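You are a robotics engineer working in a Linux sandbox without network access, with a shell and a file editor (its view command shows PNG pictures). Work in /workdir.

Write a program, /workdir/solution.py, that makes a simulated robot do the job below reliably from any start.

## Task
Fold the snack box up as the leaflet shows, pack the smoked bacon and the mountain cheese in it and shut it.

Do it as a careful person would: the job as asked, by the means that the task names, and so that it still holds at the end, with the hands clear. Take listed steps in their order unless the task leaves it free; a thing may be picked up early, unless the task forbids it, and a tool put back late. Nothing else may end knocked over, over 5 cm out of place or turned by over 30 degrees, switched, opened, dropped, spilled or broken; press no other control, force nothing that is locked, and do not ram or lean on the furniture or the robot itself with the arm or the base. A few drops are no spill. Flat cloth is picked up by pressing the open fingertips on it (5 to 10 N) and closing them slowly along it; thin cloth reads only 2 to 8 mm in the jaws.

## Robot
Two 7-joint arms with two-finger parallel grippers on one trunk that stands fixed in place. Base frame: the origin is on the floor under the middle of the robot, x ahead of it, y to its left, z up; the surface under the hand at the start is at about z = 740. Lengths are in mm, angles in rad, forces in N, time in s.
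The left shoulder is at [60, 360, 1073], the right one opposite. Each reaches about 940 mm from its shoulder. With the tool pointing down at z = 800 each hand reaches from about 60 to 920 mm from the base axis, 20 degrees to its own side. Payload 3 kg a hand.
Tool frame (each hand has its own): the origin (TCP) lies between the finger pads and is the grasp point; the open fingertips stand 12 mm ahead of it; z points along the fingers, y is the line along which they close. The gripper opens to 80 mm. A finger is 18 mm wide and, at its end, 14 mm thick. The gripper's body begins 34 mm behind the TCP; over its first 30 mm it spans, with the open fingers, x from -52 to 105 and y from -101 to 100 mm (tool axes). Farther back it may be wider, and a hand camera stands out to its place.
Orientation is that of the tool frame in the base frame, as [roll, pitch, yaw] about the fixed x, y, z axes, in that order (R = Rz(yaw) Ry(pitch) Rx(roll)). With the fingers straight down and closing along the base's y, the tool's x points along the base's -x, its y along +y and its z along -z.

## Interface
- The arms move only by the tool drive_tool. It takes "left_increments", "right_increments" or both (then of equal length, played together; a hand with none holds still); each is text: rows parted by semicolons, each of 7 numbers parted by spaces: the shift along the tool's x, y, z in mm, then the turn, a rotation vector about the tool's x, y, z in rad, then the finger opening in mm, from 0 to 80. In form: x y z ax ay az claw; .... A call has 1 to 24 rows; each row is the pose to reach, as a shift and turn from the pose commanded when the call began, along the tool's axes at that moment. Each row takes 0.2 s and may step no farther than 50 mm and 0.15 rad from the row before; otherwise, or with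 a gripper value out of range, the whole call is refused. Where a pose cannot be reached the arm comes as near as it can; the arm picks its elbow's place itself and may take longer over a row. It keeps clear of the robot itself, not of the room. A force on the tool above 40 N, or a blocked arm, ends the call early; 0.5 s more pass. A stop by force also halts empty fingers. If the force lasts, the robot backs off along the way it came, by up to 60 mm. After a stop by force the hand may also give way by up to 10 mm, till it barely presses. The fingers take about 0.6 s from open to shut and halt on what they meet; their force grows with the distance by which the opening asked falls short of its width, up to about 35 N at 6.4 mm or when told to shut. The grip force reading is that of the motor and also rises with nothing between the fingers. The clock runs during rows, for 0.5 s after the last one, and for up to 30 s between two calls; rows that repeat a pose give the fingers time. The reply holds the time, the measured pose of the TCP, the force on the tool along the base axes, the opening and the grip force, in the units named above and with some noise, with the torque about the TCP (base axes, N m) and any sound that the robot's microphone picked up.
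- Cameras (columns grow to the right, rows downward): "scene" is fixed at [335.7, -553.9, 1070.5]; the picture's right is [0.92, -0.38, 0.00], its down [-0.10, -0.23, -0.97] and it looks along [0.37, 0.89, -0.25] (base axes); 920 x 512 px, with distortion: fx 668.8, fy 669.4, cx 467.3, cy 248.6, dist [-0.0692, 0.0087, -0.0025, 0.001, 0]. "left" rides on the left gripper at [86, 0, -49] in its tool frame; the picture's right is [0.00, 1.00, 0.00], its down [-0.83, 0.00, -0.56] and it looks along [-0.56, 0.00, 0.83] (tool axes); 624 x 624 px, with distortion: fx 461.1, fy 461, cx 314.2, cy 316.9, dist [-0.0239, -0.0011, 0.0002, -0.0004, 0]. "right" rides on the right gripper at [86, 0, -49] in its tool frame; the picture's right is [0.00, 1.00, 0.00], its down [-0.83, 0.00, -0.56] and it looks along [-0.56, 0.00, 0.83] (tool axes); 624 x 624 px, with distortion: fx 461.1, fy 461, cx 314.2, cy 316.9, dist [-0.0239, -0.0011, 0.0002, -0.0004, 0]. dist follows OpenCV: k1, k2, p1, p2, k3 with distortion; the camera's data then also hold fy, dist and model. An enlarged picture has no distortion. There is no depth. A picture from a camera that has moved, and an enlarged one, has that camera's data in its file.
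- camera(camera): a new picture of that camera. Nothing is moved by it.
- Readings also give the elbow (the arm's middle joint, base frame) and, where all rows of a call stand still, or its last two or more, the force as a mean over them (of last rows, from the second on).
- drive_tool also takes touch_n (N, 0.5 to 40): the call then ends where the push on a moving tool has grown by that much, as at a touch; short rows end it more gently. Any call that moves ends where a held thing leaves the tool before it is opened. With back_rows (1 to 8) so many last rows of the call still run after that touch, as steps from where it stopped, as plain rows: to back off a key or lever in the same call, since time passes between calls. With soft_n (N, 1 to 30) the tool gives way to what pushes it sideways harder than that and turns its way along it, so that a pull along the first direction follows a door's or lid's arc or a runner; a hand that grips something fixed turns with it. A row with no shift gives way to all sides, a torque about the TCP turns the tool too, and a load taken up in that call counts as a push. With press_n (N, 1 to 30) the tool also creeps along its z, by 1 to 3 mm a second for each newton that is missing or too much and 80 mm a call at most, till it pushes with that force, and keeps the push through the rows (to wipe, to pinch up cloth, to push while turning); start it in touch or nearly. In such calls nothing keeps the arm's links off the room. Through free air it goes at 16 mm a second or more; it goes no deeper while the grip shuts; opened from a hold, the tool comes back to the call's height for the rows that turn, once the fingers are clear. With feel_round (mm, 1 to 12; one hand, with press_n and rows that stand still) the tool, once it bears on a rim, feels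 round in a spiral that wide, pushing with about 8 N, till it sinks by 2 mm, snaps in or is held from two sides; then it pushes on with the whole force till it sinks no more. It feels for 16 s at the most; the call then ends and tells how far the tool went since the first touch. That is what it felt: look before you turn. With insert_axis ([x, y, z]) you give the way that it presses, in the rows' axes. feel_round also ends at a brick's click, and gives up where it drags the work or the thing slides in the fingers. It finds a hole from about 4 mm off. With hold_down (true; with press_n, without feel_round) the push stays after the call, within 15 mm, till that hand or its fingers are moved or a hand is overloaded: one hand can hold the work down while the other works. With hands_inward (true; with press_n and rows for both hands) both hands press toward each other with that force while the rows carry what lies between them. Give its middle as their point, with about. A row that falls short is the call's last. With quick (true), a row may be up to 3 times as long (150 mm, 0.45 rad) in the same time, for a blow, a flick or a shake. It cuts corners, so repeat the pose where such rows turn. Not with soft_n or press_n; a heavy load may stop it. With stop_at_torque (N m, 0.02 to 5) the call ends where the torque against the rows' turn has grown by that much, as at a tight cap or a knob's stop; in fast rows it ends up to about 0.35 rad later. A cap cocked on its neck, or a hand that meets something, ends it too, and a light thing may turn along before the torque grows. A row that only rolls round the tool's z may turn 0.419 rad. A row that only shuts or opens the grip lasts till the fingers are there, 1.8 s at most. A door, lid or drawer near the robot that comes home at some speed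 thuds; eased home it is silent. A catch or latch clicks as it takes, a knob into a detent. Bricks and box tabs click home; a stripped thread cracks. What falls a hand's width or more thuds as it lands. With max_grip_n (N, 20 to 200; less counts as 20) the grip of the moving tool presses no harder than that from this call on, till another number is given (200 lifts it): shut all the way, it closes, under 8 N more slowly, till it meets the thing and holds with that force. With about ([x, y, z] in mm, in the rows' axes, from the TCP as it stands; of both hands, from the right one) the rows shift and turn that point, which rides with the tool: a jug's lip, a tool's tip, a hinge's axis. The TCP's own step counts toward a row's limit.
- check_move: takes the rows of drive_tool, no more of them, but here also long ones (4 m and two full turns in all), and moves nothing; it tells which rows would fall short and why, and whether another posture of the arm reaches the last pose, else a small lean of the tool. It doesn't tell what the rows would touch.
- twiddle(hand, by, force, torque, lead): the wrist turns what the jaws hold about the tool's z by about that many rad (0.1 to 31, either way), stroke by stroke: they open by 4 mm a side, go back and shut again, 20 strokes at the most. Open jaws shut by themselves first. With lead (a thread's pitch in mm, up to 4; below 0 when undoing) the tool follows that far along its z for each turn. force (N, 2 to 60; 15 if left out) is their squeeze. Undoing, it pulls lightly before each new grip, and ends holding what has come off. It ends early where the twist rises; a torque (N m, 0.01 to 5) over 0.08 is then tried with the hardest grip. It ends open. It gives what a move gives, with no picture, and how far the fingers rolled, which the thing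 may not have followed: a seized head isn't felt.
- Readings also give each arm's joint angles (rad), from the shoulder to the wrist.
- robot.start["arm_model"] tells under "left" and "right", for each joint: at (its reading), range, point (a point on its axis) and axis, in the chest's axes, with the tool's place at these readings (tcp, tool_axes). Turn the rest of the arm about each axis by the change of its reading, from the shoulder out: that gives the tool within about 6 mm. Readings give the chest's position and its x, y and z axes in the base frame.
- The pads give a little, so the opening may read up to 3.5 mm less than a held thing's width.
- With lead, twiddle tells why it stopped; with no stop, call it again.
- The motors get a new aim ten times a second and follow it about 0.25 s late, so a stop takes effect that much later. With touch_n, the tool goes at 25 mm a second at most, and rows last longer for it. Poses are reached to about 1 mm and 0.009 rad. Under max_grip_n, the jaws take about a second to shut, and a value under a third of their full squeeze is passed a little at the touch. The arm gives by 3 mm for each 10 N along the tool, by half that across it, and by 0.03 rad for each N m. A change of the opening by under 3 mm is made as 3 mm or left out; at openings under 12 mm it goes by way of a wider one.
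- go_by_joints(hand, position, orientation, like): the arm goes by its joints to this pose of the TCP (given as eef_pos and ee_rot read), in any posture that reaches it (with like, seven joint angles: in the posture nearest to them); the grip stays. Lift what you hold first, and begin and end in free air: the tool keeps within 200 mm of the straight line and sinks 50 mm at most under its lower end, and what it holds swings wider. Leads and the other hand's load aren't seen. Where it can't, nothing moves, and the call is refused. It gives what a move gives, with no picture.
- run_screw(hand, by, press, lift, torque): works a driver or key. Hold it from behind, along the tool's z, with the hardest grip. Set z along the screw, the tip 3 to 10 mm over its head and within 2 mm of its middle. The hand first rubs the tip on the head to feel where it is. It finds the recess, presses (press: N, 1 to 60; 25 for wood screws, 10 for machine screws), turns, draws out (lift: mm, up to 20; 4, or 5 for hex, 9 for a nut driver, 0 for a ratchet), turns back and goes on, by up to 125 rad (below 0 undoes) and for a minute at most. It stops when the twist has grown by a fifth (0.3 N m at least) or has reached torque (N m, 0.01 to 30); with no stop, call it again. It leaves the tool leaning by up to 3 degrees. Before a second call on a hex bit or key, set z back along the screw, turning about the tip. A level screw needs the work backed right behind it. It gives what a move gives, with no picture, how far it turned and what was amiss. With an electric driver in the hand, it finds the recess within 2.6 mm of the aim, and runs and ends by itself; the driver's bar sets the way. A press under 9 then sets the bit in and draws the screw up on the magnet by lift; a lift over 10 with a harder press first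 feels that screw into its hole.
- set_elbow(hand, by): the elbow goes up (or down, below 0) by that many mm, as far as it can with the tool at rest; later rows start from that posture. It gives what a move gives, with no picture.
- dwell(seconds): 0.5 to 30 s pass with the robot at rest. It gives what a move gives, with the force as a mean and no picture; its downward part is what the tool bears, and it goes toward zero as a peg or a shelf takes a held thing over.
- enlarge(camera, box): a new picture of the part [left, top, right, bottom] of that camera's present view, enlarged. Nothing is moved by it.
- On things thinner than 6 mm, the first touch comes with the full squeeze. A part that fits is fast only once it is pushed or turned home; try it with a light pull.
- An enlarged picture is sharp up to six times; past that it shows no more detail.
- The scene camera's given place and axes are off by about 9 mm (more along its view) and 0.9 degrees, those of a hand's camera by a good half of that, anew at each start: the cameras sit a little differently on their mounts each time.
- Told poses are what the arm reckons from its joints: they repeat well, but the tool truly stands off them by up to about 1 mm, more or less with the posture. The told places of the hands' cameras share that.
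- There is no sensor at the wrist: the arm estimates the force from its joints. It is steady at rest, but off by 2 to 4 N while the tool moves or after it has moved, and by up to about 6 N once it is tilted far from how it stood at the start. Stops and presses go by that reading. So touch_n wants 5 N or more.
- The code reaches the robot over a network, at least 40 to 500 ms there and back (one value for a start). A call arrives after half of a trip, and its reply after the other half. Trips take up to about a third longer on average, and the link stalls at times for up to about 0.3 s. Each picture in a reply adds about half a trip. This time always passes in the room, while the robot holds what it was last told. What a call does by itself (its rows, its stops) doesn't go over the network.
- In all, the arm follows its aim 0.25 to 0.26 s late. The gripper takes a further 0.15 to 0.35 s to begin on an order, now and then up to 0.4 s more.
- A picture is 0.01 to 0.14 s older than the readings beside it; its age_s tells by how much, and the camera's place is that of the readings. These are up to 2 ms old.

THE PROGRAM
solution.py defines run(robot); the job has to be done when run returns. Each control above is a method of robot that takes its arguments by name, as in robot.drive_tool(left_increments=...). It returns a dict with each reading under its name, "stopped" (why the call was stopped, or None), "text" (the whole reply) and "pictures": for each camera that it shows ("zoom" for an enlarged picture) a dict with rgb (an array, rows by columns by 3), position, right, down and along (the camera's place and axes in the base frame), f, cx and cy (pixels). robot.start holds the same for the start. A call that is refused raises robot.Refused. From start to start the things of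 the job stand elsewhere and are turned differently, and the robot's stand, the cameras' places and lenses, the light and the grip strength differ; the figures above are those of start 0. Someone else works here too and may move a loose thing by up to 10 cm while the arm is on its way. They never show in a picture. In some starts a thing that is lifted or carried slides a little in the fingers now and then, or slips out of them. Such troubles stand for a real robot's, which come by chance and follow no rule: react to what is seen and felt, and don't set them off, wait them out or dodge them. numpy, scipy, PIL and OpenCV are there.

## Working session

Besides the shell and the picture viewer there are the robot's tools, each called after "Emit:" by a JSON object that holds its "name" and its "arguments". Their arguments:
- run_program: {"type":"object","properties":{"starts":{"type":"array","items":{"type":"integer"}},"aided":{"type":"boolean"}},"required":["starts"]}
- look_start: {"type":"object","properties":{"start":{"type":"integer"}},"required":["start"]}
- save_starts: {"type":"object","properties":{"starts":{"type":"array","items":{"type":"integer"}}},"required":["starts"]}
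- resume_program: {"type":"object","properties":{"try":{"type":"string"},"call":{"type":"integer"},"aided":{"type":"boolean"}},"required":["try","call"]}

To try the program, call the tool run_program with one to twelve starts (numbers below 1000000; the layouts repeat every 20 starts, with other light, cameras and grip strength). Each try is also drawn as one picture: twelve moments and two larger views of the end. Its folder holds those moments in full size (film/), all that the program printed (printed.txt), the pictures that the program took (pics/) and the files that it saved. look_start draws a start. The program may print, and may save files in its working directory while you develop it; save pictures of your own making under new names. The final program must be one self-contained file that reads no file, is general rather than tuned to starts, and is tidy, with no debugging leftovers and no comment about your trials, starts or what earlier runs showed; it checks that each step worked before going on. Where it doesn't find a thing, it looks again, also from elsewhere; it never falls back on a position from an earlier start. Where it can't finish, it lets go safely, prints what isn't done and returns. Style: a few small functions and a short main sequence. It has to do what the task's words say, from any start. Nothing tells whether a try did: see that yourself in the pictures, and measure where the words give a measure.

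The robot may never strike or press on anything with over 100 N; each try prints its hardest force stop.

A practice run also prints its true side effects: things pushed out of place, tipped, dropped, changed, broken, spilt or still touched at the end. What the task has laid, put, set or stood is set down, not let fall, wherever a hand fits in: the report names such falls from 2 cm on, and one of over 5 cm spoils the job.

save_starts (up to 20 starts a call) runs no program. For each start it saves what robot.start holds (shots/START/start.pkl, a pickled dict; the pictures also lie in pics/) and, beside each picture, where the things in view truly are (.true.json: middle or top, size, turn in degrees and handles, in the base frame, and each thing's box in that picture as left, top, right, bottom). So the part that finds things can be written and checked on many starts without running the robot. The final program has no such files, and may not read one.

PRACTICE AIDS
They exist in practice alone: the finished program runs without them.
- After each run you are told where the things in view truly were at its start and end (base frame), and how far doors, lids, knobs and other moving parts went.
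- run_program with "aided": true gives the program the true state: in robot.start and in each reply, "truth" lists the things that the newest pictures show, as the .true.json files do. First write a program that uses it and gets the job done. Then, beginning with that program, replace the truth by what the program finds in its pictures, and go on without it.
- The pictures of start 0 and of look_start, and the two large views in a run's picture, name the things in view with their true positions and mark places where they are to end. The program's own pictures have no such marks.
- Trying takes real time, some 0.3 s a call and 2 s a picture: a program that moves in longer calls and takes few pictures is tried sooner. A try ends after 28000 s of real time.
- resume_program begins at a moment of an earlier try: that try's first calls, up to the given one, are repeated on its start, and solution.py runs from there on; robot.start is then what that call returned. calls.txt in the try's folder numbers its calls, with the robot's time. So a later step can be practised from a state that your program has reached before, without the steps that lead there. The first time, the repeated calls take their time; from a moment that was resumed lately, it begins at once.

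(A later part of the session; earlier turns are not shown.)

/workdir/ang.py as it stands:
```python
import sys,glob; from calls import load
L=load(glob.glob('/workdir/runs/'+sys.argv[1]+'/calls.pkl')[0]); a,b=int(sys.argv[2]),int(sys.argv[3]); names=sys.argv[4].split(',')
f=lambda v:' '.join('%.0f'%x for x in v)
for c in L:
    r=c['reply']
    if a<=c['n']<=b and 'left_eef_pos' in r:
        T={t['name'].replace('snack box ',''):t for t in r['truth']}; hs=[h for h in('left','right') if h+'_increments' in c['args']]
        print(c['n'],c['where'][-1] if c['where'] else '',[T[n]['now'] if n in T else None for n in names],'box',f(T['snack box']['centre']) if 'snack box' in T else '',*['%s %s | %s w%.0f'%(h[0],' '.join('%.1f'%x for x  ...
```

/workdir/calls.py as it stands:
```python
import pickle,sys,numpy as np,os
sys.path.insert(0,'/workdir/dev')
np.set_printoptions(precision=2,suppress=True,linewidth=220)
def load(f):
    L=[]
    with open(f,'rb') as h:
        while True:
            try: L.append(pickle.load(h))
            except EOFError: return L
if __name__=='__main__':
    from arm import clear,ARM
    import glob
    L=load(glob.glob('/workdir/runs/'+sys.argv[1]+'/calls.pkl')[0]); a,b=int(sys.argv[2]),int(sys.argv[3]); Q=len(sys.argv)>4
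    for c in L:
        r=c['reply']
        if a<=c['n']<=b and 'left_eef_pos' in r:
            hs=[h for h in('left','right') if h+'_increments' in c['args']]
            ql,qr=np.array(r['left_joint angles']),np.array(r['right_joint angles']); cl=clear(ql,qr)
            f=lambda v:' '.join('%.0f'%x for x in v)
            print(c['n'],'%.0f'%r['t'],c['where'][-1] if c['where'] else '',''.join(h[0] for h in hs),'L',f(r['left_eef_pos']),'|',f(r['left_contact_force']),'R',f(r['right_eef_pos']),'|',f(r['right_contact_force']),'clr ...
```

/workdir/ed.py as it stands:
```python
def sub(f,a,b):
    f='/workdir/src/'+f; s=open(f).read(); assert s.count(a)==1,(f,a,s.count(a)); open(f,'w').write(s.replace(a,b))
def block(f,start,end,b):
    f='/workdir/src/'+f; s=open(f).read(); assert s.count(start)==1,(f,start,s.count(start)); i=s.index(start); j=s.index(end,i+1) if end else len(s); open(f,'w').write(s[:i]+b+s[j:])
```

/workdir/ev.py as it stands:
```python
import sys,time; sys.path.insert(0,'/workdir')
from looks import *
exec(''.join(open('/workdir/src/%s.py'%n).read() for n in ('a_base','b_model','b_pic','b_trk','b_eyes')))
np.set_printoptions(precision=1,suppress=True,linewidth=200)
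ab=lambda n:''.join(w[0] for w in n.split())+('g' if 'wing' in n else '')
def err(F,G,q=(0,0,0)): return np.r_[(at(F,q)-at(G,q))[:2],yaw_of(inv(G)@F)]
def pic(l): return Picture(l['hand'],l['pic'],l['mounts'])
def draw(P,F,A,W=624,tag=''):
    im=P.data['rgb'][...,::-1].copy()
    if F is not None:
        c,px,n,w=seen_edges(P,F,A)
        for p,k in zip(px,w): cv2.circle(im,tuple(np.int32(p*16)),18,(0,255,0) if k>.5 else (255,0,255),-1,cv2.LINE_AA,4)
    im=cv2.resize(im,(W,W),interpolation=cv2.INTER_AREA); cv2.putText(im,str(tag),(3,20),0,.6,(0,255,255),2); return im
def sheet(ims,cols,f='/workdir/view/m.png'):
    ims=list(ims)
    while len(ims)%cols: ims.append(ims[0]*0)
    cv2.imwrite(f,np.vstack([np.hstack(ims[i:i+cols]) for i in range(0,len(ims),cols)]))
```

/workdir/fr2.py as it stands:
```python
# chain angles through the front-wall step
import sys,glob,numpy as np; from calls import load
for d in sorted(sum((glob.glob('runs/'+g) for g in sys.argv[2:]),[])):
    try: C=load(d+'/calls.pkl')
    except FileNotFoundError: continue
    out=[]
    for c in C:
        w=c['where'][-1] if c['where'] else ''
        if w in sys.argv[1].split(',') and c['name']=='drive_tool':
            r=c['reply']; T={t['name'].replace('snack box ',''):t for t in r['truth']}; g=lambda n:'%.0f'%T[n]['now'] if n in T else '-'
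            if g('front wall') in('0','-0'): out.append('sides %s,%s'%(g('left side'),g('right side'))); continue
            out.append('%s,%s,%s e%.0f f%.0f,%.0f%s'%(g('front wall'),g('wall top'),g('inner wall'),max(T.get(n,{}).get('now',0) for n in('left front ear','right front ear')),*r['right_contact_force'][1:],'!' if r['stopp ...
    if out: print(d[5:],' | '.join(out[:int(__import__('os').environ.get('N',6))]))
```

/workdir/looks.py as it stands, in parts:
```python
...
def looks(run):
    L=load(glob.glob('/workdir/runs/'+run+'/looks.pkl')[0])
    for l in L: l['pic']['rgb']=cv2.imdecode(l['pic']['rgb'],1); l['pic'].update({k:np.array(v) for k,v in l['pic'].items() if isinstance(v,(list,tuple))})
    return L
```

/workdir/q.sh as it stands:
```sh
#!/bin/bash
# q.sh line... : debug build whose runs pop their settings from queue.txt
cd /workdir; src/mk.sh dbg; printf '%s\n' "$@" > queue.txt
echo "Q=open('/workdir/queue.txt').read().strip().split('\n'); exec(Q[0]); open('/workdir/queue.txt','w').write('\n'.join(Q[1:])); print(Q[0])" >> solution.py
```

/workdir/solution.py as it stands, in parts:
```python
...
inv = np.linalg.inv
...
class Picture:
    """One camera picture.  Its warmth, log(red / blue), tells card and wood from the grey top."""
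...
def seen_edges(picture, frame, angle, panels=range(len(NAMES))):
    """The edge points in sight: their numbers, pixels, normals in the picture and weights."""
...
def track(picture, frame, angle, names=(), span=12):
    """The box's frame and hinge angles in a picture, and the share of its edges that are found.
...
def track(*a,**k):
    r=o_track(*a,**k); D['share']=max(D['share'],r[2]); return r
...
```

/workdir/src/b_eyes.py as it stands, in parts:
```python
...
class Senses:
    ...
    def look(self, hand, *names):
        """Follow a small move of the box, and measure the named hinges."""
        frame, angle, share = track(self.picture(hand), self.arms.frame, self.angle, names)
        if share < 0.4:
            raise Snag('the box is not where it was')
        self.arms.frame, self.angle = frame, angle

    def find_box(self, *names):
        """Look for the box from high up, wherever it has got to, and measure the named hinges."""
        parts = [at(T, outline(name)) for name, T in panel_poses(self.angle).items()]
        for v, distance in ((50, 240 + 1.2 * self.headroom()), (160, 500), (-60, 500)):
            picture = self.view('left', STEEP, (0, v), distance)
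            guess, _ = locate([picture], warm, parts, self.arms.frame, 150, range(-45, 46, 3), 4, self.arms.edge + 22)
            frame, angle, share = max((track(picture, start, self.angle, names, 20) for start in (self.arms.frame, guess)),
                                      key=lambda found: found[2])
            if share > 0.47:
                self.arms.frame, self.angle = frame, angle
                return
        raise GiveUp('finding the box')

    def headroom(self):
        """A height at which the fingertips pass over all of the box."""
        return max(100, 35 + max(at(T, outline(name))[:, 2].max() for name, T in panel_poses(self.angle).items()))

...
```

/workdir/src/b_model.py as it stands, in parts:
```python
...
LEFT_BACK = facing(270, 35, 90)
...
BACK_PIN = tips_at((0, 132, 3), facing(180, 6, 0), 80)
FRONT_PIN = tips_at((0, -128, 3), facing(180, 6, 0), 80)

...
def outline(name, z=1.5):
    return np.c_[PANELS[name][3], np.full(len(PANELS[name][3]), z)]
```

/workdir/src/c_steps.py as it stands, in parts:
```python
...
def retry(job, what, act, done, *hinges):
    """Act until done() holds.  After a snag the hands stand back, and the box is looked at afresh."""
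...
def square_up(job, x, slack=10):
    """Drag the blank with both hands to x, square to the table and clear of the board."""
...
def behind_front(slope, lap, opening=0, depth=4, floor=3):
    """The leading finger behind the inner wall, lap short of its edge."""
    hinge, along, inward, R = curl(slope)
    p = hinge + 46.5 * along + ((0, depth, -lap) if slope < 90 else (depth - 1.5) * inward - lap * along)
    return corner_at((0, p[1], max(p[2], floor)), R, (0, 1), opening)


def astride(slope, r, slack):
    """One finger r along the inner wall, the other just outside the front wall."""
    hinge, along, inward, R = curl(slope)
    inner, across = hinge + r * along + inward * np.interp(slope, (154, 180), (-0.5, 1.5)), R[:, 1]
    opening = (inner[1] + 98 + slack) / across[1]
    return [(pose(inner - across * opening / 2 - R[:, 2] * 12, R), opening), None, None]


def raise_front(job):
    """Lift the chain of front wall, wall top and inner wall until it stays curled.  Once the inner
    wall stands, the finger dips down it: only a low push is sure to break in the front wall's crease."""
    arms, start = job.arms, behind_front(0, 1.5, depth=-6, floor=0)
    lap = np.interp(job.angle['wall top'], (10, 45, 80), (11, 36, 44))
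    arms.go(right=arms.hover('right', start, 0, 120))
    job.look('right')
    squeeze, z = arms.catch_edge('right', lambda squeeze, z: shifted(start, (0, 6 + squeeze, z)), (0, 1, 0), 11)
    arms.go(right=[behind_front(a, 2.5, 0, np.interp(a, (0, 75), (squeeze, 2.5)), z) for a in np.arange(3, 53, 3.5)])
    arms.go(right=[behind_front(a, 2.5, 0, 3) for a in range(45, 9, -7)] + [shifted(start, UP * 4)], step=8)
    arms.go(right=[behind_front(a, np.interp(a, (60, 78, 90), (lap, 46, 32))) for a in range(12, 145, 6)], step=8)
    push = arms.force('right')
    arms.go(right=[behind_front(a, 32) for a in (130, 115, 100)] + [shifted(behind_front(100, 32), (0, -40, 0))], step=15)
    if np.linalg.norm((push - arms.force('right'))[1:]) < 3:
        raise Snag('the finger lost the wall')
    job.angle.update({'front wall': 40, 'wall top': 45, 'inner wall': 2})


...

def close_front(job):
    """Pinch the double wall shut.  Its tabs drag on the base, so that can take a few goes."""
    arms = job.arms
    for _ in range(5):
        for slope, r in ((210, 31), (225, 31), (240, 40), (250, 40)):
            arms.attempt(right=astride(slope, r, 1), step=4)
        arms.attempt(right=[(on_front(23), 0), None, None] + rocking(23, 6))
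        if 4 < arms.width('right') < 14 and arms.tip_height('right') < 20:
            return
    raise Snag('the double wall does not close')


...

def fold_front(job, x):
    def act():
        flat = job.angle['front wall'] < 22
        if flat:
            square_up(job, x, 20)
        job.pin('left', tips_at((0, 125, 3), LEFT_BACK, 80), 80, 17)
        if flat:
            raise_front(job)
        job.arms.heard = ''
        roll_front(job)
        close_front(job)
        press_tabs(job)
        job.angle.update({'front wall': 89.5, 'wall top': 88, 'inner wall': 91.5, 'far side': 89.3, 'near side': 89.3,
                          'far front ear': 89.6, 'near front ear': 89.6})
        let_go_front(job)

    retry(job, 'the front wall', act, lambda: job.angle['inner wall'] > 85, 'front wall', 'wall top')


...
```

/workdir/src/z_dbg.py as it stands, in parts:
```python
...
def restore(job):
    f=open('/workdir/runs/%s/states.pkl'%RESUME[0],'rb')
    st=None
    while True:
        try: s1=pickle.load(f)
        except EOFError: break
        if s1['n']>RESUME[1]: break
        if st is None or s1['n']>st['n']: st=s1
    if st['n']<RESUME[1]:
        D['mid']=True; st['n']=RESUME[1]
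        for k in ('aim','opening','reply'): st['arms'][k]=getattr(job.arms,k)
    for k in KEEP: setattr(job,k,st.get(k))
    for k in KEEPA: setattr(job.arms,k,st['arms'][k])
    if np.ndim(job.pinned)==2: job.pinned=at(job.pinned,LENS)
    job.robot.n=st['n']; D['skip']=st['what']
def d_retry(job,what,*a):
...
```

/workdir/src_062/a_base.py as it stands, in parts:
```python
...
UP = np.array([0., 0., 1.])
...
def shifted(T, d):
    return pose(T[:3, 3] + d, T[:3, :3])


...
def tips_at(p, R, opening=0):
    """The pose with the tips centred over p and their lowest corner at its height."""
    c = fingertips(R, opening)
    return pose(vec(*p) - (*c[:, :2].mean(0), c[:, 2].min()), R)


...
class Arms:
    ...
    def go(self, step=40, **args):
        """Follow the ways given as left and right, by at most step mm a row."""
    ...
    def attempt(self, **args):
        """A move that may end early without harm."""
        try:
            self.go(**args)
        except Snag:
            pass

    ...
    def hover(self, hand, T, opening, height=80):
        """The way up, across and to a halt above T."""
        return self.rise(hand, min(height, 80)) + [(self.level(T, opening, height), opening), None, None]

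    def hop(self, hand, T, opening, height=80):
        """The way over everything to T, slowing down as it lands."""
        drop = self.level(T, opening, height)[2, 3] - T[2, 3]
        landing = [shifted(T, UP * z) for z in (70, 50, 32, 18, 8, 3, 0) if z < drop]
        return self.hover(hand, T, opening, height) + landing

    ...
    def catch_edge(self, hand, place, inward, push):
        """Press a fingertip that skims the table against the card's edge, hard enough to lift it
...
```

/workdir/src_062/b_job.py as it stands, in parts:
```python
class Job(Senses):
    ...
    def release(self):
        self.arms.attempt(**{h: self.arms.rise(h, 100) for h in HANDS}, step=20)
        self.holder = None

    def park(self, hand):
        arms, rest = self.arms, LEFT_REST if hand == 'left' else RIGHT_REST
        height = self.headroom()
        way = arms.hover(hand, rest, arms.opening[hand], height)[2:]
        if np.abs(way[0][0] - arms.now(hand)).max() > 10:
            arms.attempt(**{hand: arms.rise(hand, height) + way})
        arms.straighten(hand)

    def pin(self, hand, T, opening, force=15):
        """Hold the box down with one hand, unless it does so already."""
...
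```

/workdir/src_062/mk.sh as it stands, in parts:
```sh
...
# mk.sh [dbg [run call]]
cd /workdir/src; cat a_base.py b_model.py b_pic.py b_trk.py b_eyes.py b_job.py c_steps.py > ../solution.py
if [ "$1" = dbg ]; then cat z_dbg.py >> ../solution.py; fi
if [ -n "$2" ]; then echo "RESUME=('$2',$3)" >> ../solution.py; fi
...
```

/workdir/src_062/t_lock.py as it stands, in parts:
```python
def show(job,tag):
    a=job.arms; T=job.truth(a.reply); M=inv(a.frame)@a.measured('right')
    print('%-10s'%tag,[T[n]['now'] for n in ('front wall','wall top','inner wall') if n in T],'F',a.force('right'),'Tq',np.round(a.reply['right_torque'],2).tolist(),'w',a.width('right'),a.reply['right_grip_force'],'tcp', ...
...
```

```bash
cd /workdir && N=40 python fr2.py raise_front,roll_front,close_front,press_tabs '072*'
```

```text
072_start19 sides 82,78 | 7,5,5 e85 f-9,-2 | 14,13,12 e85 f-7,-1 | 18,18,14 e85 f-6,-1 | 10,11,6 e85 f-5,1 | 3,4,0 e85 f1,-0 | 12,12,7 e85 f-6,-1 | 4,52,14 e85 f-6,4 | 1,79,11 e85 f-6,2 | 17,97,9 e85 f-5,-1 | 14,118,8 e85 f-3,0 | sides 82,78 | 3,54,0 e85 f2,-1 | 3,54,0 e85 f-0,-1 | 5,123,8 e85 f-5,2 | 4,134,8 e87 f-3,2 | 1,143,8 e90 f0,4 | sides 82,78 | 2,151,7 e96 f-0,1 | 4,152,7 e97 f-0,1 | sides 82,78 | 2,157,12 e106 f-1,4 | 3,156,16 e110 f1,2 | 4,151,8 e97 f-4,-1 | 4,151,8 e97 f1,2 | 2,157,11 e105 f-2,3 | 2,157,12 e107 f1,3 | 3,156,16 e110 f1,3 | 4,151,8 e97 f-2,-0 | 4,152,8 e98 f-2,1 | 2,157,12 e106 f0,4 | 2,157,14 e108 f1,4 | 4,156,17 e111 f-2,3 | 3,151,9 e98 f-4,0 | 4,151,9 e98 f-1,3 | 1,157,13 e106 f-0,3 | 2,157,14 e108 f2,3 | 3,156,18 e111 f0,2 | 3,151,10 e98 f-2,-0 | 3,150,10 e98 f1,2
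```

```bash
cd /workdir && python ang.py 072_start19 157 166 'front wall,wall top,inner wall,back wall'
```

```text
157 raise_front [18.2, 18.1, 14.0, -0.0] box 496 228 741 r 490.8 37.7 807.3 | -0 -6 -1 w0
158 raise_front [10.1, 11.0, 6.5, -0.0] box 496 228 741 r 490.4 23.9 785.0 | 1 -5 1 w0
159 raise_front [2.9, 4.3, 0.4, -0.0] box 496 228 741 r 489.7 7.5 755.9 | -0 1 -0 w0
160 raise_front [12.0, 11.9, 7.0, -0.0] box 496 228 741 r 490.2 26.4 782.7 | -0 -6 -1 w0
161 raise_front [4.2, 51.9, 14.4, -0.0] box 496 228 741 r 491.2 51.1 799.2 | 0 -6 4 w0
162 raise_front [1.4, 79.0, 11.3, -0.0] box 496 228 741 r 492.3 69.2 790.3 | 1 -6 2 w0
163 raise_front [17.2, 97.0, 9.0, 2.2] box 496 228 745 r 492.3 88.9 802.8 | 0 -5 -1 w0
164 raise_front [13.6, 117.5, 7.9, -0.0] box 496 228 741 r 493.2 123.0 803.3 | -0 -3 0 w0
165 raise_front [-0.1, 75.9, 3.8, -0.0] box 496 228 741 r 492.3 79.0 805.6 | -1 -3 13 w0
166 raise_front [2.8, 54.2, 0.3, -0.0] box 496 228 741 r 490.7 40.3 800.0 | -0 2 -1 w0
```

```bash
cd /workdir && cat > fo.py <<'E'
# offset of the true box from the believed frame at the first call of a function
import sys,glob,numpy as np; from calls import load
src=open('solution.py').read().split("Q=open(")[0]; G={}; exec(src,G)
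for d in sorted(sum((glob.glob('runs/'+g) for g in sys.argv[2:]),[])):
    C=load(d+'/calls.pkl'); L=load(d+'/looks.pkl')
    c=[c for c in C if c['where'][-1:]==[sys.argv[1]]]
    if not c: continue
    c=c[0]; nx=[l for l in L if l['call']>c['n']]
    if not nx: continue
    T={G['short'](t['name']):t for t in c['reply']['truth']}; F=np.linalg.inv(nx[0]['prior'][0])@G['true_frame'](T)
    print(d[5:],(G['at'](F,(0,-96,0))-(0,-96,0))[:2].round(1),round(G['yaw_of'](F),1),'closes',sum(x['where'][-1:]==['close_front'] for x in C),'tabs',sum(x['where'][-1:]==['press_tabs'] for x in C))
E
python fo.py roll_front '068*' '062*'
python - <<'E'
import glob,numpy as np; from calls import load
for d in ('068_start15','068_start19','070_start19','072_start19'):
    L=load('runs/%s/looks.pkl'%d)
    for a,b in zip(L,L[1:]):
        if a['tag']=='find' and 'wall top' in a['names']:
            F=np.linalg.inv(b['prior'][0])@a['frame']; print(d,(F@(0,-96,0,1)-(0,-96,0,0))[:2].round(1),end='; ')
E
python calls.py 062_start8 155 178 | cut -c1-120
```

```text
062_start1 [1.1 1.5] 0.4 closes 0 tabs 13
062_start10 [0.5 2.5] 0.4 closes 0 tabs 13
062_start13 [-0.4  1.4] 0.3 closes 0 tabs 9
062_start14 [2.1 3. ] 0.2 closes 0 tabs 22
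062_start2 [-0.8  2.4] 0.2 closes 0 tabs 22
062_start4 [1.3 2.2] 0.3 closes 0 tabs 9
062_start7 [-0.3  1.9] 0.1 closes 0 tabs 8
068_start11 [1.  0.9] 0.5 closes 10 tabs 1
068_start12 [-0.1  2.2] 0.1 closes 15 tabs 2
068_start15 [0.9 0.3] 0.4 closes 150 tabs 0
068_start16 [-0.2  1.2] 0.2 closes 10 tabs 1
068_start17 [1.4 2.1] 0.2 closes 10 tabs 1
068_start18 [0.7 2.6] 0.5 closes 15 tabs 2
068_start19 [-0.8  2.5] 0.4 closes 150 tabs 0
068_start8 [1.4 2.4] 0.6 closes 15 tabs 2
068_start15 [ 2.9 -0.7]; 068_start15 [ 1.8 -0.4]; 068_start15 [ 1.7 -0.8]; 068_start15 [ 1.2 -0. ]; 068_start15 [0.8 0.3]; 068_start15 [0.3 0.9]; 068_start15 [0.8 0.5]; 068_start15 [0.2 0.8]; 068_start19 [-0.9  0.3]; 068_start19 [-0.9  0.1]; 068_start19 [-0.1  0.6]; 068_start19 [-0.4  0.1]; 068_start19 [-1.2  0.7]; 070_start19 [-2.2  0.1]; 072_start19 [-0.9  0.1]; 072_start19 [-1.4  0.2]; 072_start19 [-1.2 -0.1]; 072_start19 [-1.2  0. ]; 072_start19 [-1.2 -0. ]; 155 368 raise_front r L 503 431 756 | -3 -1 23 R 490 81 872 | 0 -2 -0 clr 81(5,7)
157 372 catch_edge r L 503 431 756 | -2 -1 23 R 490 81 762 | 1 2 1 clr 120(5,7)
158 373 catch_edge r L 503 431 756 | -2 -1 23 R 491 81 756 | 2 -0 -0 clr 124(5,7)
159 376 catch_edge r L 503 431 756 | -2 -1 23 R 491 81 752 | -0 -2 4 clr 126(5,7)
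160 379 catch_edge r L 503 432 756 | 0 3 22 R 492 90 753 | -1 -12 5 clr 118(5,7)
161 380 catch_edge r L 503 432 756 | 0 4 22 R 492 90 753 | -2 -12 6 clr 118(5,7)
162 383 raise_front r L 503 432 756 | -0 3 22 R 492 111 810 | 0 -5 2 clr 69(5,7)
163 386 raise_front r L 503 432 756 | -0 3 23 R 491 81 756 | 2 -0 -0 clr 124(5,7)
164 391 raise_front r L 503 433 756 | -0 4 22 R 493 169 828 | -2 -3 3 clr 38(5,7)
165 394 raise_front r L 503 433 756 | 0 4 22 R 494 209 822 | -1 -0 2 clr 5(5,7)
166 394 raise_front r L 503 433 756 | 0 4 22 R 494 209 822 | -1 -0 2 clr 6(5,7)
167 395 stand_back r L 503 433 756 | 0 4 22 R 494 209 822 | -2 -0 2 clr 5(5,7)
168 396 stand_back r L 503 433 756 | 0 4 22 R 494 209 822 | -1 -0 2 clr 6(5,7)
169 399 stand_back l L 500 431 853 | 1 0 1 R 495 209 822 | -2 0 2 clr 50(7,7)
170 402 park l L 510 721 885 | -1 1 2 R 495 209 822 | -2 -0 2 clr 233(2,5)
171 404 park r L 510 720 885 | -1 2 2 R 489 39 881 | -0 -0 -1 clr 279(2,5)
172 408 view l L 452 351 1012 | 0 0 1 R 489 38 881 | 1 0 0 clr 139(7,7)
174 410 release lr L 452 351 1012 | 0 0 1 R 489 39 881 | 1 -0 0 clr 138(7,7)
175 413 square_up lr L 508 565 906 | -1 2 3 R 502 232 906 | -1 -1 -1 clr 169(7,7)
177 416 square_up lr L 507 565 765 | -0 -0 3 R 500 233 765 | -2 0 1 clr 169(7,7)
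178 418 square_up lr L 508 566 757 | -4 -4 15 R 500 234 757 | -4 2 7 clr 169(7,7)
```

```bash
cd /workdir && python - <<'E'
from ed import *
block('c_steps.py','def raise_front','def close_front','''def raise_front(job, x):
    """Lift the chain of front wall, wall top and inner wall until it stays curled.  The base is
    pinned while the creases first give, or it would tip and leave all the bending to the wall top."""
    arms, start = job.arms, behind_front(0, 1.5, depth=-6, floor=0)

    def prise():
        squeeze, z = arms.catch_edge('right', lambda squeeze, z: shifted(start, (0, 6 + squeeze, z)), (0, 1, 0), 11)
        arms.go(right=[behind_front(a, 2.5, 0, np.interp(a, (0, 75), (squeeze, 2.5)), z) for a in np.arange(3, 53, 3.5)])
        arms.go(right=[behind_front(a, 2.5, 0, 3) for a in range(45, 9, -7)], step=8)

    def stroke(lap, top, floor):
        lap += np.interp(job.angle['wall top'] - job.angle['front wall'], (10, 45, 80), (0, 20, 28))
        arms.go(right=[shifted(start, UP * (floor + 1)), None], step=10)
        arms.go(right=[behind_front(a, lap, floor=floor) for a in range(12, top + 1, 6)], step=8)
        arms.go(right=[behind_front(a, lap, floor=floor) for a in range(top - 15, top // 3, -15)], step=15)

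    def act():
        square_up(job, x, 20)
        job.pin('left', BASE_PIN, 80, 17)
        arms.go(right=arms.hover('right', start, 0, 120))
        job.look('right')
        flat = job.angle['wall top'] < 15
        if flat:
            prise()
        stroke(7, 96, 3 if flat else 12)
        job.pin('left', LEANING_PIN, 80, 17)
        arms.go(right=arms.hover('right', start, 0, 100))
        stroke(13, 150, 12)
        job.angle.update({'front wall': 40, 'wall top': 34, 'inner wall': 2})
        job.release()
        job.park('right')
        job.find_box('front wall', 'wall top')

    retry(job, 'raising the front wall', act, lambda: job.angle['front wall'] > 25, 'front wall', 'wall top')


def roll_front(job):
    """Stand the front wall up and roll the inner wall over between the fingers.  The wall is
    eased back before that, or it would hold the ears under the inner wall like a prop."""
    arms = job.arms
    arms.go(right=arms.hop('right', shifted(behind_front(105, 11, 52), (0, -50, 0)), 52, 100), step=25)
    arms.go(right=[behind_front(a, 11, 52) for a in np.linspace(105, 150, 8)], step=8)
    arms.go(right=astride(151, 34, 6) + astride(154, 32.5, 5) + astride(168, 32.5, 4), step=5, max_grip_n=20)
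    for slope in (182, 196):
        arms.attempt(right=astride(slope, 32, 3), step=3)


''')
block('c_steps.py','def fold_front','        job.arms.heard','''def lock_front(job):
    def act():
        job.pin('left', LEANING_PIN, 80, 17)
''')
sub('c_steps.py',"retry(job, 'the front wall', act","retry(job, 'locking the front wall', act")
sub('c_steps.py',"        fold_front(job, x)\n","        raise_front(job, x)\n        lock_front(job)\n")
sub('b_model.py',"FRONT_PIN = ","BASE_PIN = shifted(BACK_PIN, (0, -17, 0))\nLEANING_PIN = tips_at((0, 125, 3), LEFT_BACK, 80)\nFRONT_PIN = ")
sub('z_dbg.py',"D['skip']=st['what']","D['skip']={'the front wall':'raising the front wall'}.get(st['what'],st['what'])")
E
S="STOP='locking the front wall'"
./q.sh "RESUME=('068_start19',142); $S" "RESUME=('068_start15',160); $S" "RESUME=('068_start8',154); $S" "RESUME=('068_start19',195); $S"
cat looks.py ev4s.py | head -50
```

```text
import sys,glob,cv2,numpy as np; from calls import load
def looks(run):
    L=load(glob.glob('/workdir/runs/'+run+'/looks.pkl')[0])
    for l in L: l['pic']['rgb']=cv2.imdecode(l['pic']['rgb'],1); l['pic'].update({k:np.array(v) for k,v in l['pic'].items() if isinstance(v,(list,tuple))})
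    return L
import pickle,numpy as np
np.set_printoptions(precision=0,suppress=True)
o=pickle.load(open('/tmp/a.pkl','rb'))+pickle.load(open('/tmp/b.pkl','rb'))
for w in sorted({g[0] for g in o}):
    G=np.array([g[4:] for g in o if g[0]==w and g[1]])*100; B=np.array([g[4:] for g in o if g[0]==w and not g[1]])*100
    print('%-14s'%w,len(G),'dir good',np.percentile(G[:,1],(0,10,50)),'bad',np.percentile(B[:,1],(50,90,100)))
```

Emit:
{"name": "resume_program", "arguments": {"try": "068_start19", "call": 142, "aided": true}}

```text
start 19: the program ran to its end; ended at 512 s after 59 calls; force stops 0; side effects: none; picture: runs/073_start19/film.png
truly, at the start (base frame, mm): snack box middle [507.0, 193.0, 741.0], turned 16.0 degrees; smoked bacon middle [673.0, -101.0, 757.0], turned -90.0 degrees; snack box inside top [507.0, 195.0, 743.0], turned 16.0 degrees; mountain cheese middle [581.0, -102.0, 757.0], turned -90.0 degrees; picnic board middle [627.0, -101.0, 744.0], turned -90.0 degrees; snack box back wall middle [475.0, 310.0, 741.0], turned to -0.0 degrees (shut 90.0, open 0.0); snack box right back ear middle [586.0, 340.0, 741.0], turned to 0.0 degrees (shut 90.0, open 0.0); snack box inner wall middle [554.0, 25.0, 741.0], turned to 0.0 degrees (shut 90.0, open 0.0); snack box lid middle [444.0, 421.0, 741.0], turned to 0.0 degrees (shut 90.0, open 0.0); snack box right lid wing middle [545.0, 452.0, 741.0], turned to 0.0 degrees (shut 90.0, open 0.0); snack box left back ear middle [364.0, 278.0, 741.0], turned to 0.0 degrees (shut 90.0, open 0.0); snack box wall top middle [547.0, 51.0, 741.0], turned to -0.0 degrees (shut 90.0, open 0.0); snack box right side middle [619.0, 224.0, 741.0], turned to 0.0 degrees (shut 90.0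, open 0.0); snack box left lid wing middle [341.0, 396.0, 741.0], turned to 0.0 degrees (shut 90.0, open 0.0); snack box front wall middle [540.0, 77.0, 741.0], turned to -0.0 degrees (shut 90.0, open 0.0); snack box left front ear middle [429.0, 44.0, 741.0], turned to -0.0 degrees (shut 90.0, open 0.0)
truly, at the end (base frame, mm): snack box middle [495.0, 229.0, 742.0], turned -1.0 degrees; smoked bacon middle [673.0, -101.0, 757.0], turned -90.0 degrees; snack box inside top [495.0, 230.0, 743.0], turned -1.0 degrees; mountain cheese middle [581.0, -102.0, 757.0], turned -90.0 degrees; snack box wall top middle [494.0, 135.0, 790.0], turned to 88.5 degrees (shut 90.0, open 0.0); snack box left front ear middle [431.0, 136.0, 766.0], turned to 89.6 degrees (shut 90.0, open 0.0); snack box inner wall middle [494.0, 139.0, 766.0], turned to 90.6 degrees (shut 90.0, open 0.0); snack box front wall middle [494.0, 132.0, 766.0], turned to 89.4 degrees (shut 90.0, open 0.0); snack box lid flap middle [500.0, 576.0, 742.0], turned to 0.0 degrees (shut 90.0, open 0.0); snack box left side middle [404.0, 230.0, 766.0], turned to 89.2 degrees (shut 90.0, open 0.0); snack box right front ear middle [557.0, 134.0, 766.0], turned to 89.6 degrees (shut 90.0, open 0.0); snack box right side middle [587.0, 227.0, 766.0], turned to 89.2 degrees (shut 90.0, open 0.0); snack box left back ear middle [432.0, 325.0, 766.0], turned to 84.2 degrees (shut 90.0, open 0.0); snack box lid middle [499.0, 465.0, 741.0], turned to 0.0 degrees (shut 90.0, open 0.0); snack box right back ear middle [562.0, 324.0, 766.0], turned to 84.2 degrees (shut 90.0, open 0.0); snack box right lid wing middle [605.0, 467.0, 742.0], turned to 0.1 degrees (shut 90.0, open 0.0)
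truly, parts that move: snack box back wall turns from 90 (shut) to 0 (open) degrees: -0 at the start, -0 to 0.6 on the way, -0 at the end; snack box right back ear turns from 90 (shut) to 0 (open) degrees: 0 at the start, 0 to 84.4 on the way, 84.2 at the end; snack box inner wall turns from 90 (shut) to 0 (open) degrees: 0 at the start, 0 to 108 on the way, 90.6 at the end; snack box lid turns from 90 (shut) to 0 (open) degrees: 0 at the start, 0 to 0 on the way, 0 at the end; snack box right lid wing turns from 90 (shut) to 0 (open) degrees: 0 at the start, 0 to 0.1 on the way, 0.1 at the end; snack box left back ear turns from 90 (shut) to 0 (open) degrees: 0 at the start, 0 to 84.4 on the way, 84.2 at the end; snack box wall top turns from 90 (shut) to 0 (open) degrees: -0 at the start, -0 to 97.3 on the way, 88.5 at the end; snack box right side turns from 90 (shut) to 0 (open) degrees: 0 at the start, 0 to 91.7 on the way, 89.2 at the end
RESUME=('068_start19',142); STOP='locking the front wall'
444 c173 #1 find 0.67 fw=43(45) wt=31(28)
  c193 lock_front/press_tabs heard: click, click
steps: rfw c142, lfw c173
```

```bash
cd /workdir && N=40 python fr2.py prise,stroke,roll_front,close_front,press_tabs '073*'; python fo.py roll_front '073*'
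```

```text
073_start19 17,22,14 e85 f-6,1 | 2,7,1 e85 f-2,-2 | 2,7,1 e85 f1,-1 | 30,57,13 e85 f-4,-0 | 5,31,3 e85 f-3,2 | 10,26,1 e85 f-1,-0 | 70,53,9 e86 f-2,3 | 93,50,7 e110 f-4,5 | 45,28,2 e85 f-1,-1 | 45,28,2 e85 f2,0 | 93,48,6 e111 f-6,2 | 91,59,14 e103 f0,8 | 90,76,14 e104 f2,7 | 88,94,13 e98 f-1,8 | 88,91,22 e97 f2,12 | 88,92,47 e90 f2,6 | 89,97,58 e90 f2,3 | 89,97,62 e90 f7,4 | 89,89,74 e90 f9,6 | 85,75,55 e89 f-3,1 | 87,77,65 e89 f2,0 | 88,87,69 e90 f1,1 | 89,89,74 e90 f3,2 | 90,70,108 e90 f3,3 | 90,80,100 e90 f-3,16*
073_start19 [-1.   0.3] 0.1 closes 10 tabs 1
```

Emit:
{"name": "resume_program", "arguments": {"try": "068_start15", "call": 160, "aided": true}}

```text
start 15: the program ran to its end; ended at 524 s after 64 calls; force stops 0; side effects: none; picture: runs/074_start15/film.png
truly, at the start (base frame, mm): snack box middle [609.0, 96.0, 741.0], turned 9.0 degrees; smoked bacon middle [670.0, -207.0, 757.0], turned -91.0 degrees; snack box inside top [609.0, 98.0, 743.0], turned 9.0 degrees; mountain cheese middle [578.0, -205.0, 757.0], turned -91.0 degrees; snack box left back ear middle [476.0, 196.0, 741.0], turned to 0.0 degrees (shut 90.0, open 0.0); snack box back wall middle [590.0, 215.0, 741.0], turned to -0.0 degrees (shut 90.0, open 0.0); snack box left side middle [495.0, 77.0, 741.0], turned to 0.0 degrees (shut 90.0, open 0.0); snack box left lid wing middle [466.0, 315.0, 741.0], turned to 0.0 degrees (shut 90.0, open 0.0); snack box lid middle [571.0, 329.0, 741.0], turned to 0.0 degrees (shut 90.0, open 0.0); snack box right back ear middle [704.0, 233.0, 741.0], turned to 0.0 degrees (shut 90.0, open 0.0); snack box right side middle [723.0, 114.0, 741.0], turned to 0.0 degrees (shut 90.0, open 0.0); snack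 box front wall middle [628.0, -23.0, 741.0], turned to -0.0 degrees (shut 90.0, open 0.0); snack box left front ear middle [515.0, -43.0, 741.0], turned to -0.0 degrees (shut 90.0, open 0.0); snack box wall top middle [633.0, -50.0, 741.0], turned to -0.0 degrees (shut 90.0, open 0.0); picnic board middle [624.0, -206.0, 744.0], turned -91.0 degrees; snack box right lid wing middle [675.0, 349.0, 741.0], turned to 0.0 degrees (shut 90.0, open 0.0)
truly, at the end (base frame, mm): snack box middle [528.0, 131.0, 742.0], turned 1.0 degrees; smoked bacon middle [671.0, -207.0, 757.0], turned -91.0 degrees; snack box inside top [528.0, 133.0, 743.0], turned 1.0 degrees; mountain cheese middle [578.0, -205.0, 757.0], turned -91.0 degrees; snack box wall top middle [530.0, 38.0, 790.0], turned to 88.6 degrees (shut 90.0, open 0.0); snack box left front ear middle [468.0, 36.0, 766.0], turned to 89.6 degrees (shut 90.0, open 0.0); snack box inner wall middle [530.0, 41.0, 766.0], turned to 90.5 degrees (shut 90.0, open 0.0); snack box front wall middle [530.0, 34.0, 766.0], turned to 89.4 degrees (shut 90.0, open 0.0); snack box lid flap middle [520.0, 478.0, 742.0], turned to 0.0 degrees (shut 90.0, open 0.0); snack box left side middle [436.0, 129.0, 766.0], turned to 89.2 degrees (shut 90.0, open 0.0); snack box right front ear middle [593.0, 39.0, 766.0], turned to 89.6 degrees (shut 90.0, open 0.0); snack box right side middle [620.0, 133.0, 766.0], turned to 89.2 degrees (shut 90.0, open 0.0); snack box left back ear middle [461.0, 226.0, 766.0], turned to 83.6 degrees (shut 90.0, open 0.0); snack box lid middle [522.0, 367.0, 741.0], turned to 0.0 degrees (shut 90.0, open 0.0); snack box right back ear middle [591.0, 229.0, 766.0], turned to 82.7 degrees (shut 90.0,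 open 0.0); snack box left lid wing middle [417.0, 368.0, 742.0], turned to 0.1 degrees (shut 90.0, open 0.0)
truly, parts that move: snack box left back ear turns from 90 (shut) to 0 (open) degrees: 0 at the start, -26.4 to 145.3 on the way, 83.6 at the end; snack box back wall turns from 90 (shut) to 0 (open) degrees: -0 at the start, -0.1 to 0.3 on the way, -0 at the end; snack box left side turns from 90 (shut) to 0 (open) degrees: 0 at the start, 0 to 146.9 on the way, 89.2 at the end; snack box left lid wing turns from 90 (shut) to 0 (open) degrees: 0 at the start, 0 to 0.1 on the way, 0.1 at the end; snack box lid turns from 90 (shut) to 0 (open) degrees: 0 at the start, -0.1 to 0.1 on the way, 0 at the end; snack box right back ear turns from 90 (shut) to 0 (open) degrees: 0 at the start, -18.1 to 143.9 on the way, 82.7 at the end; snack box right side turns from 90 (shut) to 0 (open) degrees: 0 at the start, 0 to 142.7 on the way, 89.2 at the end; snack box front wall turns from 90 (shut) to 0 (open) degrees: -0 at the start, -0 to 92.7 on the way, 89.4 at the end
RESUME=('068_start15',160); STOP='locking the front wall'
456 c191 #1 find 0.59 fw=45(44) wt=30(30)
  c202 lock_front/close_front stopped in row 4 (right hand): the held thing left the tool
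  c216 lock_front/press_tabs heard: click, click
steps: rfw c160, lfw c191
```

```bash
cd /workdir && N=12 python fr2.py prise,stroke,roll_front,close_front,press_tabs '074*'; cat ev2.py | head -40; cat > show.py <<'E'
# show.py run n [n..]: the picture with the true edges (green) and the tracked ones (red)
import sys,cv2,numpy as np; from looks import looks
exec(open('solution.py').read().split('# ======')[0])
def drawn(l,res=True):
    P=Picture(l['hand'],l['pic'],l['mounts']); im=np.ascontiguousarray(l['pic']['rgb'][...,::-1])
    sets=[(l['frame'],l['angle'],(0,255,0))]
    if res: r=track(P,*l['prior'],l['names'],20 if l['tag']=='find' else 12); sets.append((r[0],r[1],(0,0,255))); print({n:round(r[1][n]) for n in l['names']},round(r[2],2))
    for F,A,c in sets:
        for p in seen_edges(P,F,A)[1][::3]: im[int(p[1]+.5),int(p[0]+.5)]=c; cv2.circle(im,(int(p[0]+.5),int(p[1]+.5)),1,c,-1)
    return im
if __name__=='__main__':
    L=looks(sys.argv[1]); cv2.imwrite('view/m.png',np.hstack([drawn(L[int(n)]) for n in sys.argv[2:]]))
E
python show.py 068_start11 39 42
```

```text
074_start15 15,26,14 e88 f-7,2 | sides 82,79 | sides 82,79 | 28,60,13 e88 f-3,1 | 3,34,3 e88 f-3,2 | 9,28,1 e87 f-1,1 | 68,57,9 e87 f-3,3 | 92,52,6 e107 f-4,8 | 44,30,2 e88 f0,-0 | 44,30,2 e88 f-0,2 | 93,53,6 e108 f-3,3 | 91,62,12 e102 f2,6
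from ev import *
import glob
if __name__=='__main__':
  bad=[]
  for d in sorted(glob.glob('/workdir/runs/'+sys.argv[1])):
    r=d.split('/')[-1]; L=looks(r); out=[]
    for i,l in enumerate(L):
        if l['tag'] not in('look','find') or not l['names']: continue
        P=pic(l); F0,A0=l['prior']; F,A,sh=track(P,l['frame'] if l['tag']=='find' and l['frame'] is not None else F0,A0,l['names'],20 if l['tag']=='find' else 12)
        e=[(ab(n),round(A[n]),round(l['angle'][n])) for n in l['names'] if n in l['truth']]
        if any(abs(a-b)>3.5 for _,a,b in e) or len(l['names'])>1: out.append('#%d %s'%(i,' '.join('%s=%d(%d)'%x for x in e)))
    print(r,'; '.join(out))
{'back wall': 10, 'lid': 0} 0.65
{'back wall': 4, 'lid': 0} 0.65
```

View /workdir/view/m.png

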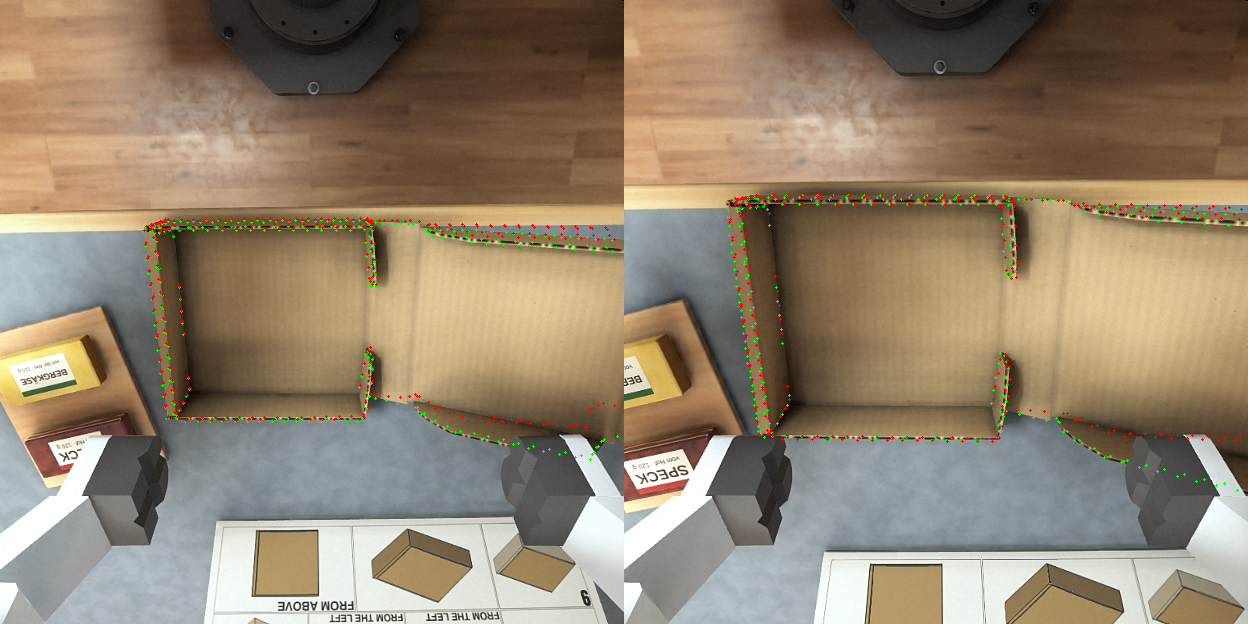

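```bash
cd /workdir && python - <<'E'
from ed import *
sub('b_eyes.py',"""        for v, distance in ((50, 240 + 1.2 * self.headroom()), (160, 500), (-60, 500)):
""","""        middle = np.clip(outline(names[-1] if names else 'base')[:, 1].mean(), 50, 135)
        for v, distance in ((middle, 240 + 1.2 * max(self.headroom(), middle + 50)), (160, 500), (-60, 500)):
""")
E
python show.py 068_start15 17 30
```

```text
{'near side': 73} 0.6
{'near front ear': -9} 0.5
```

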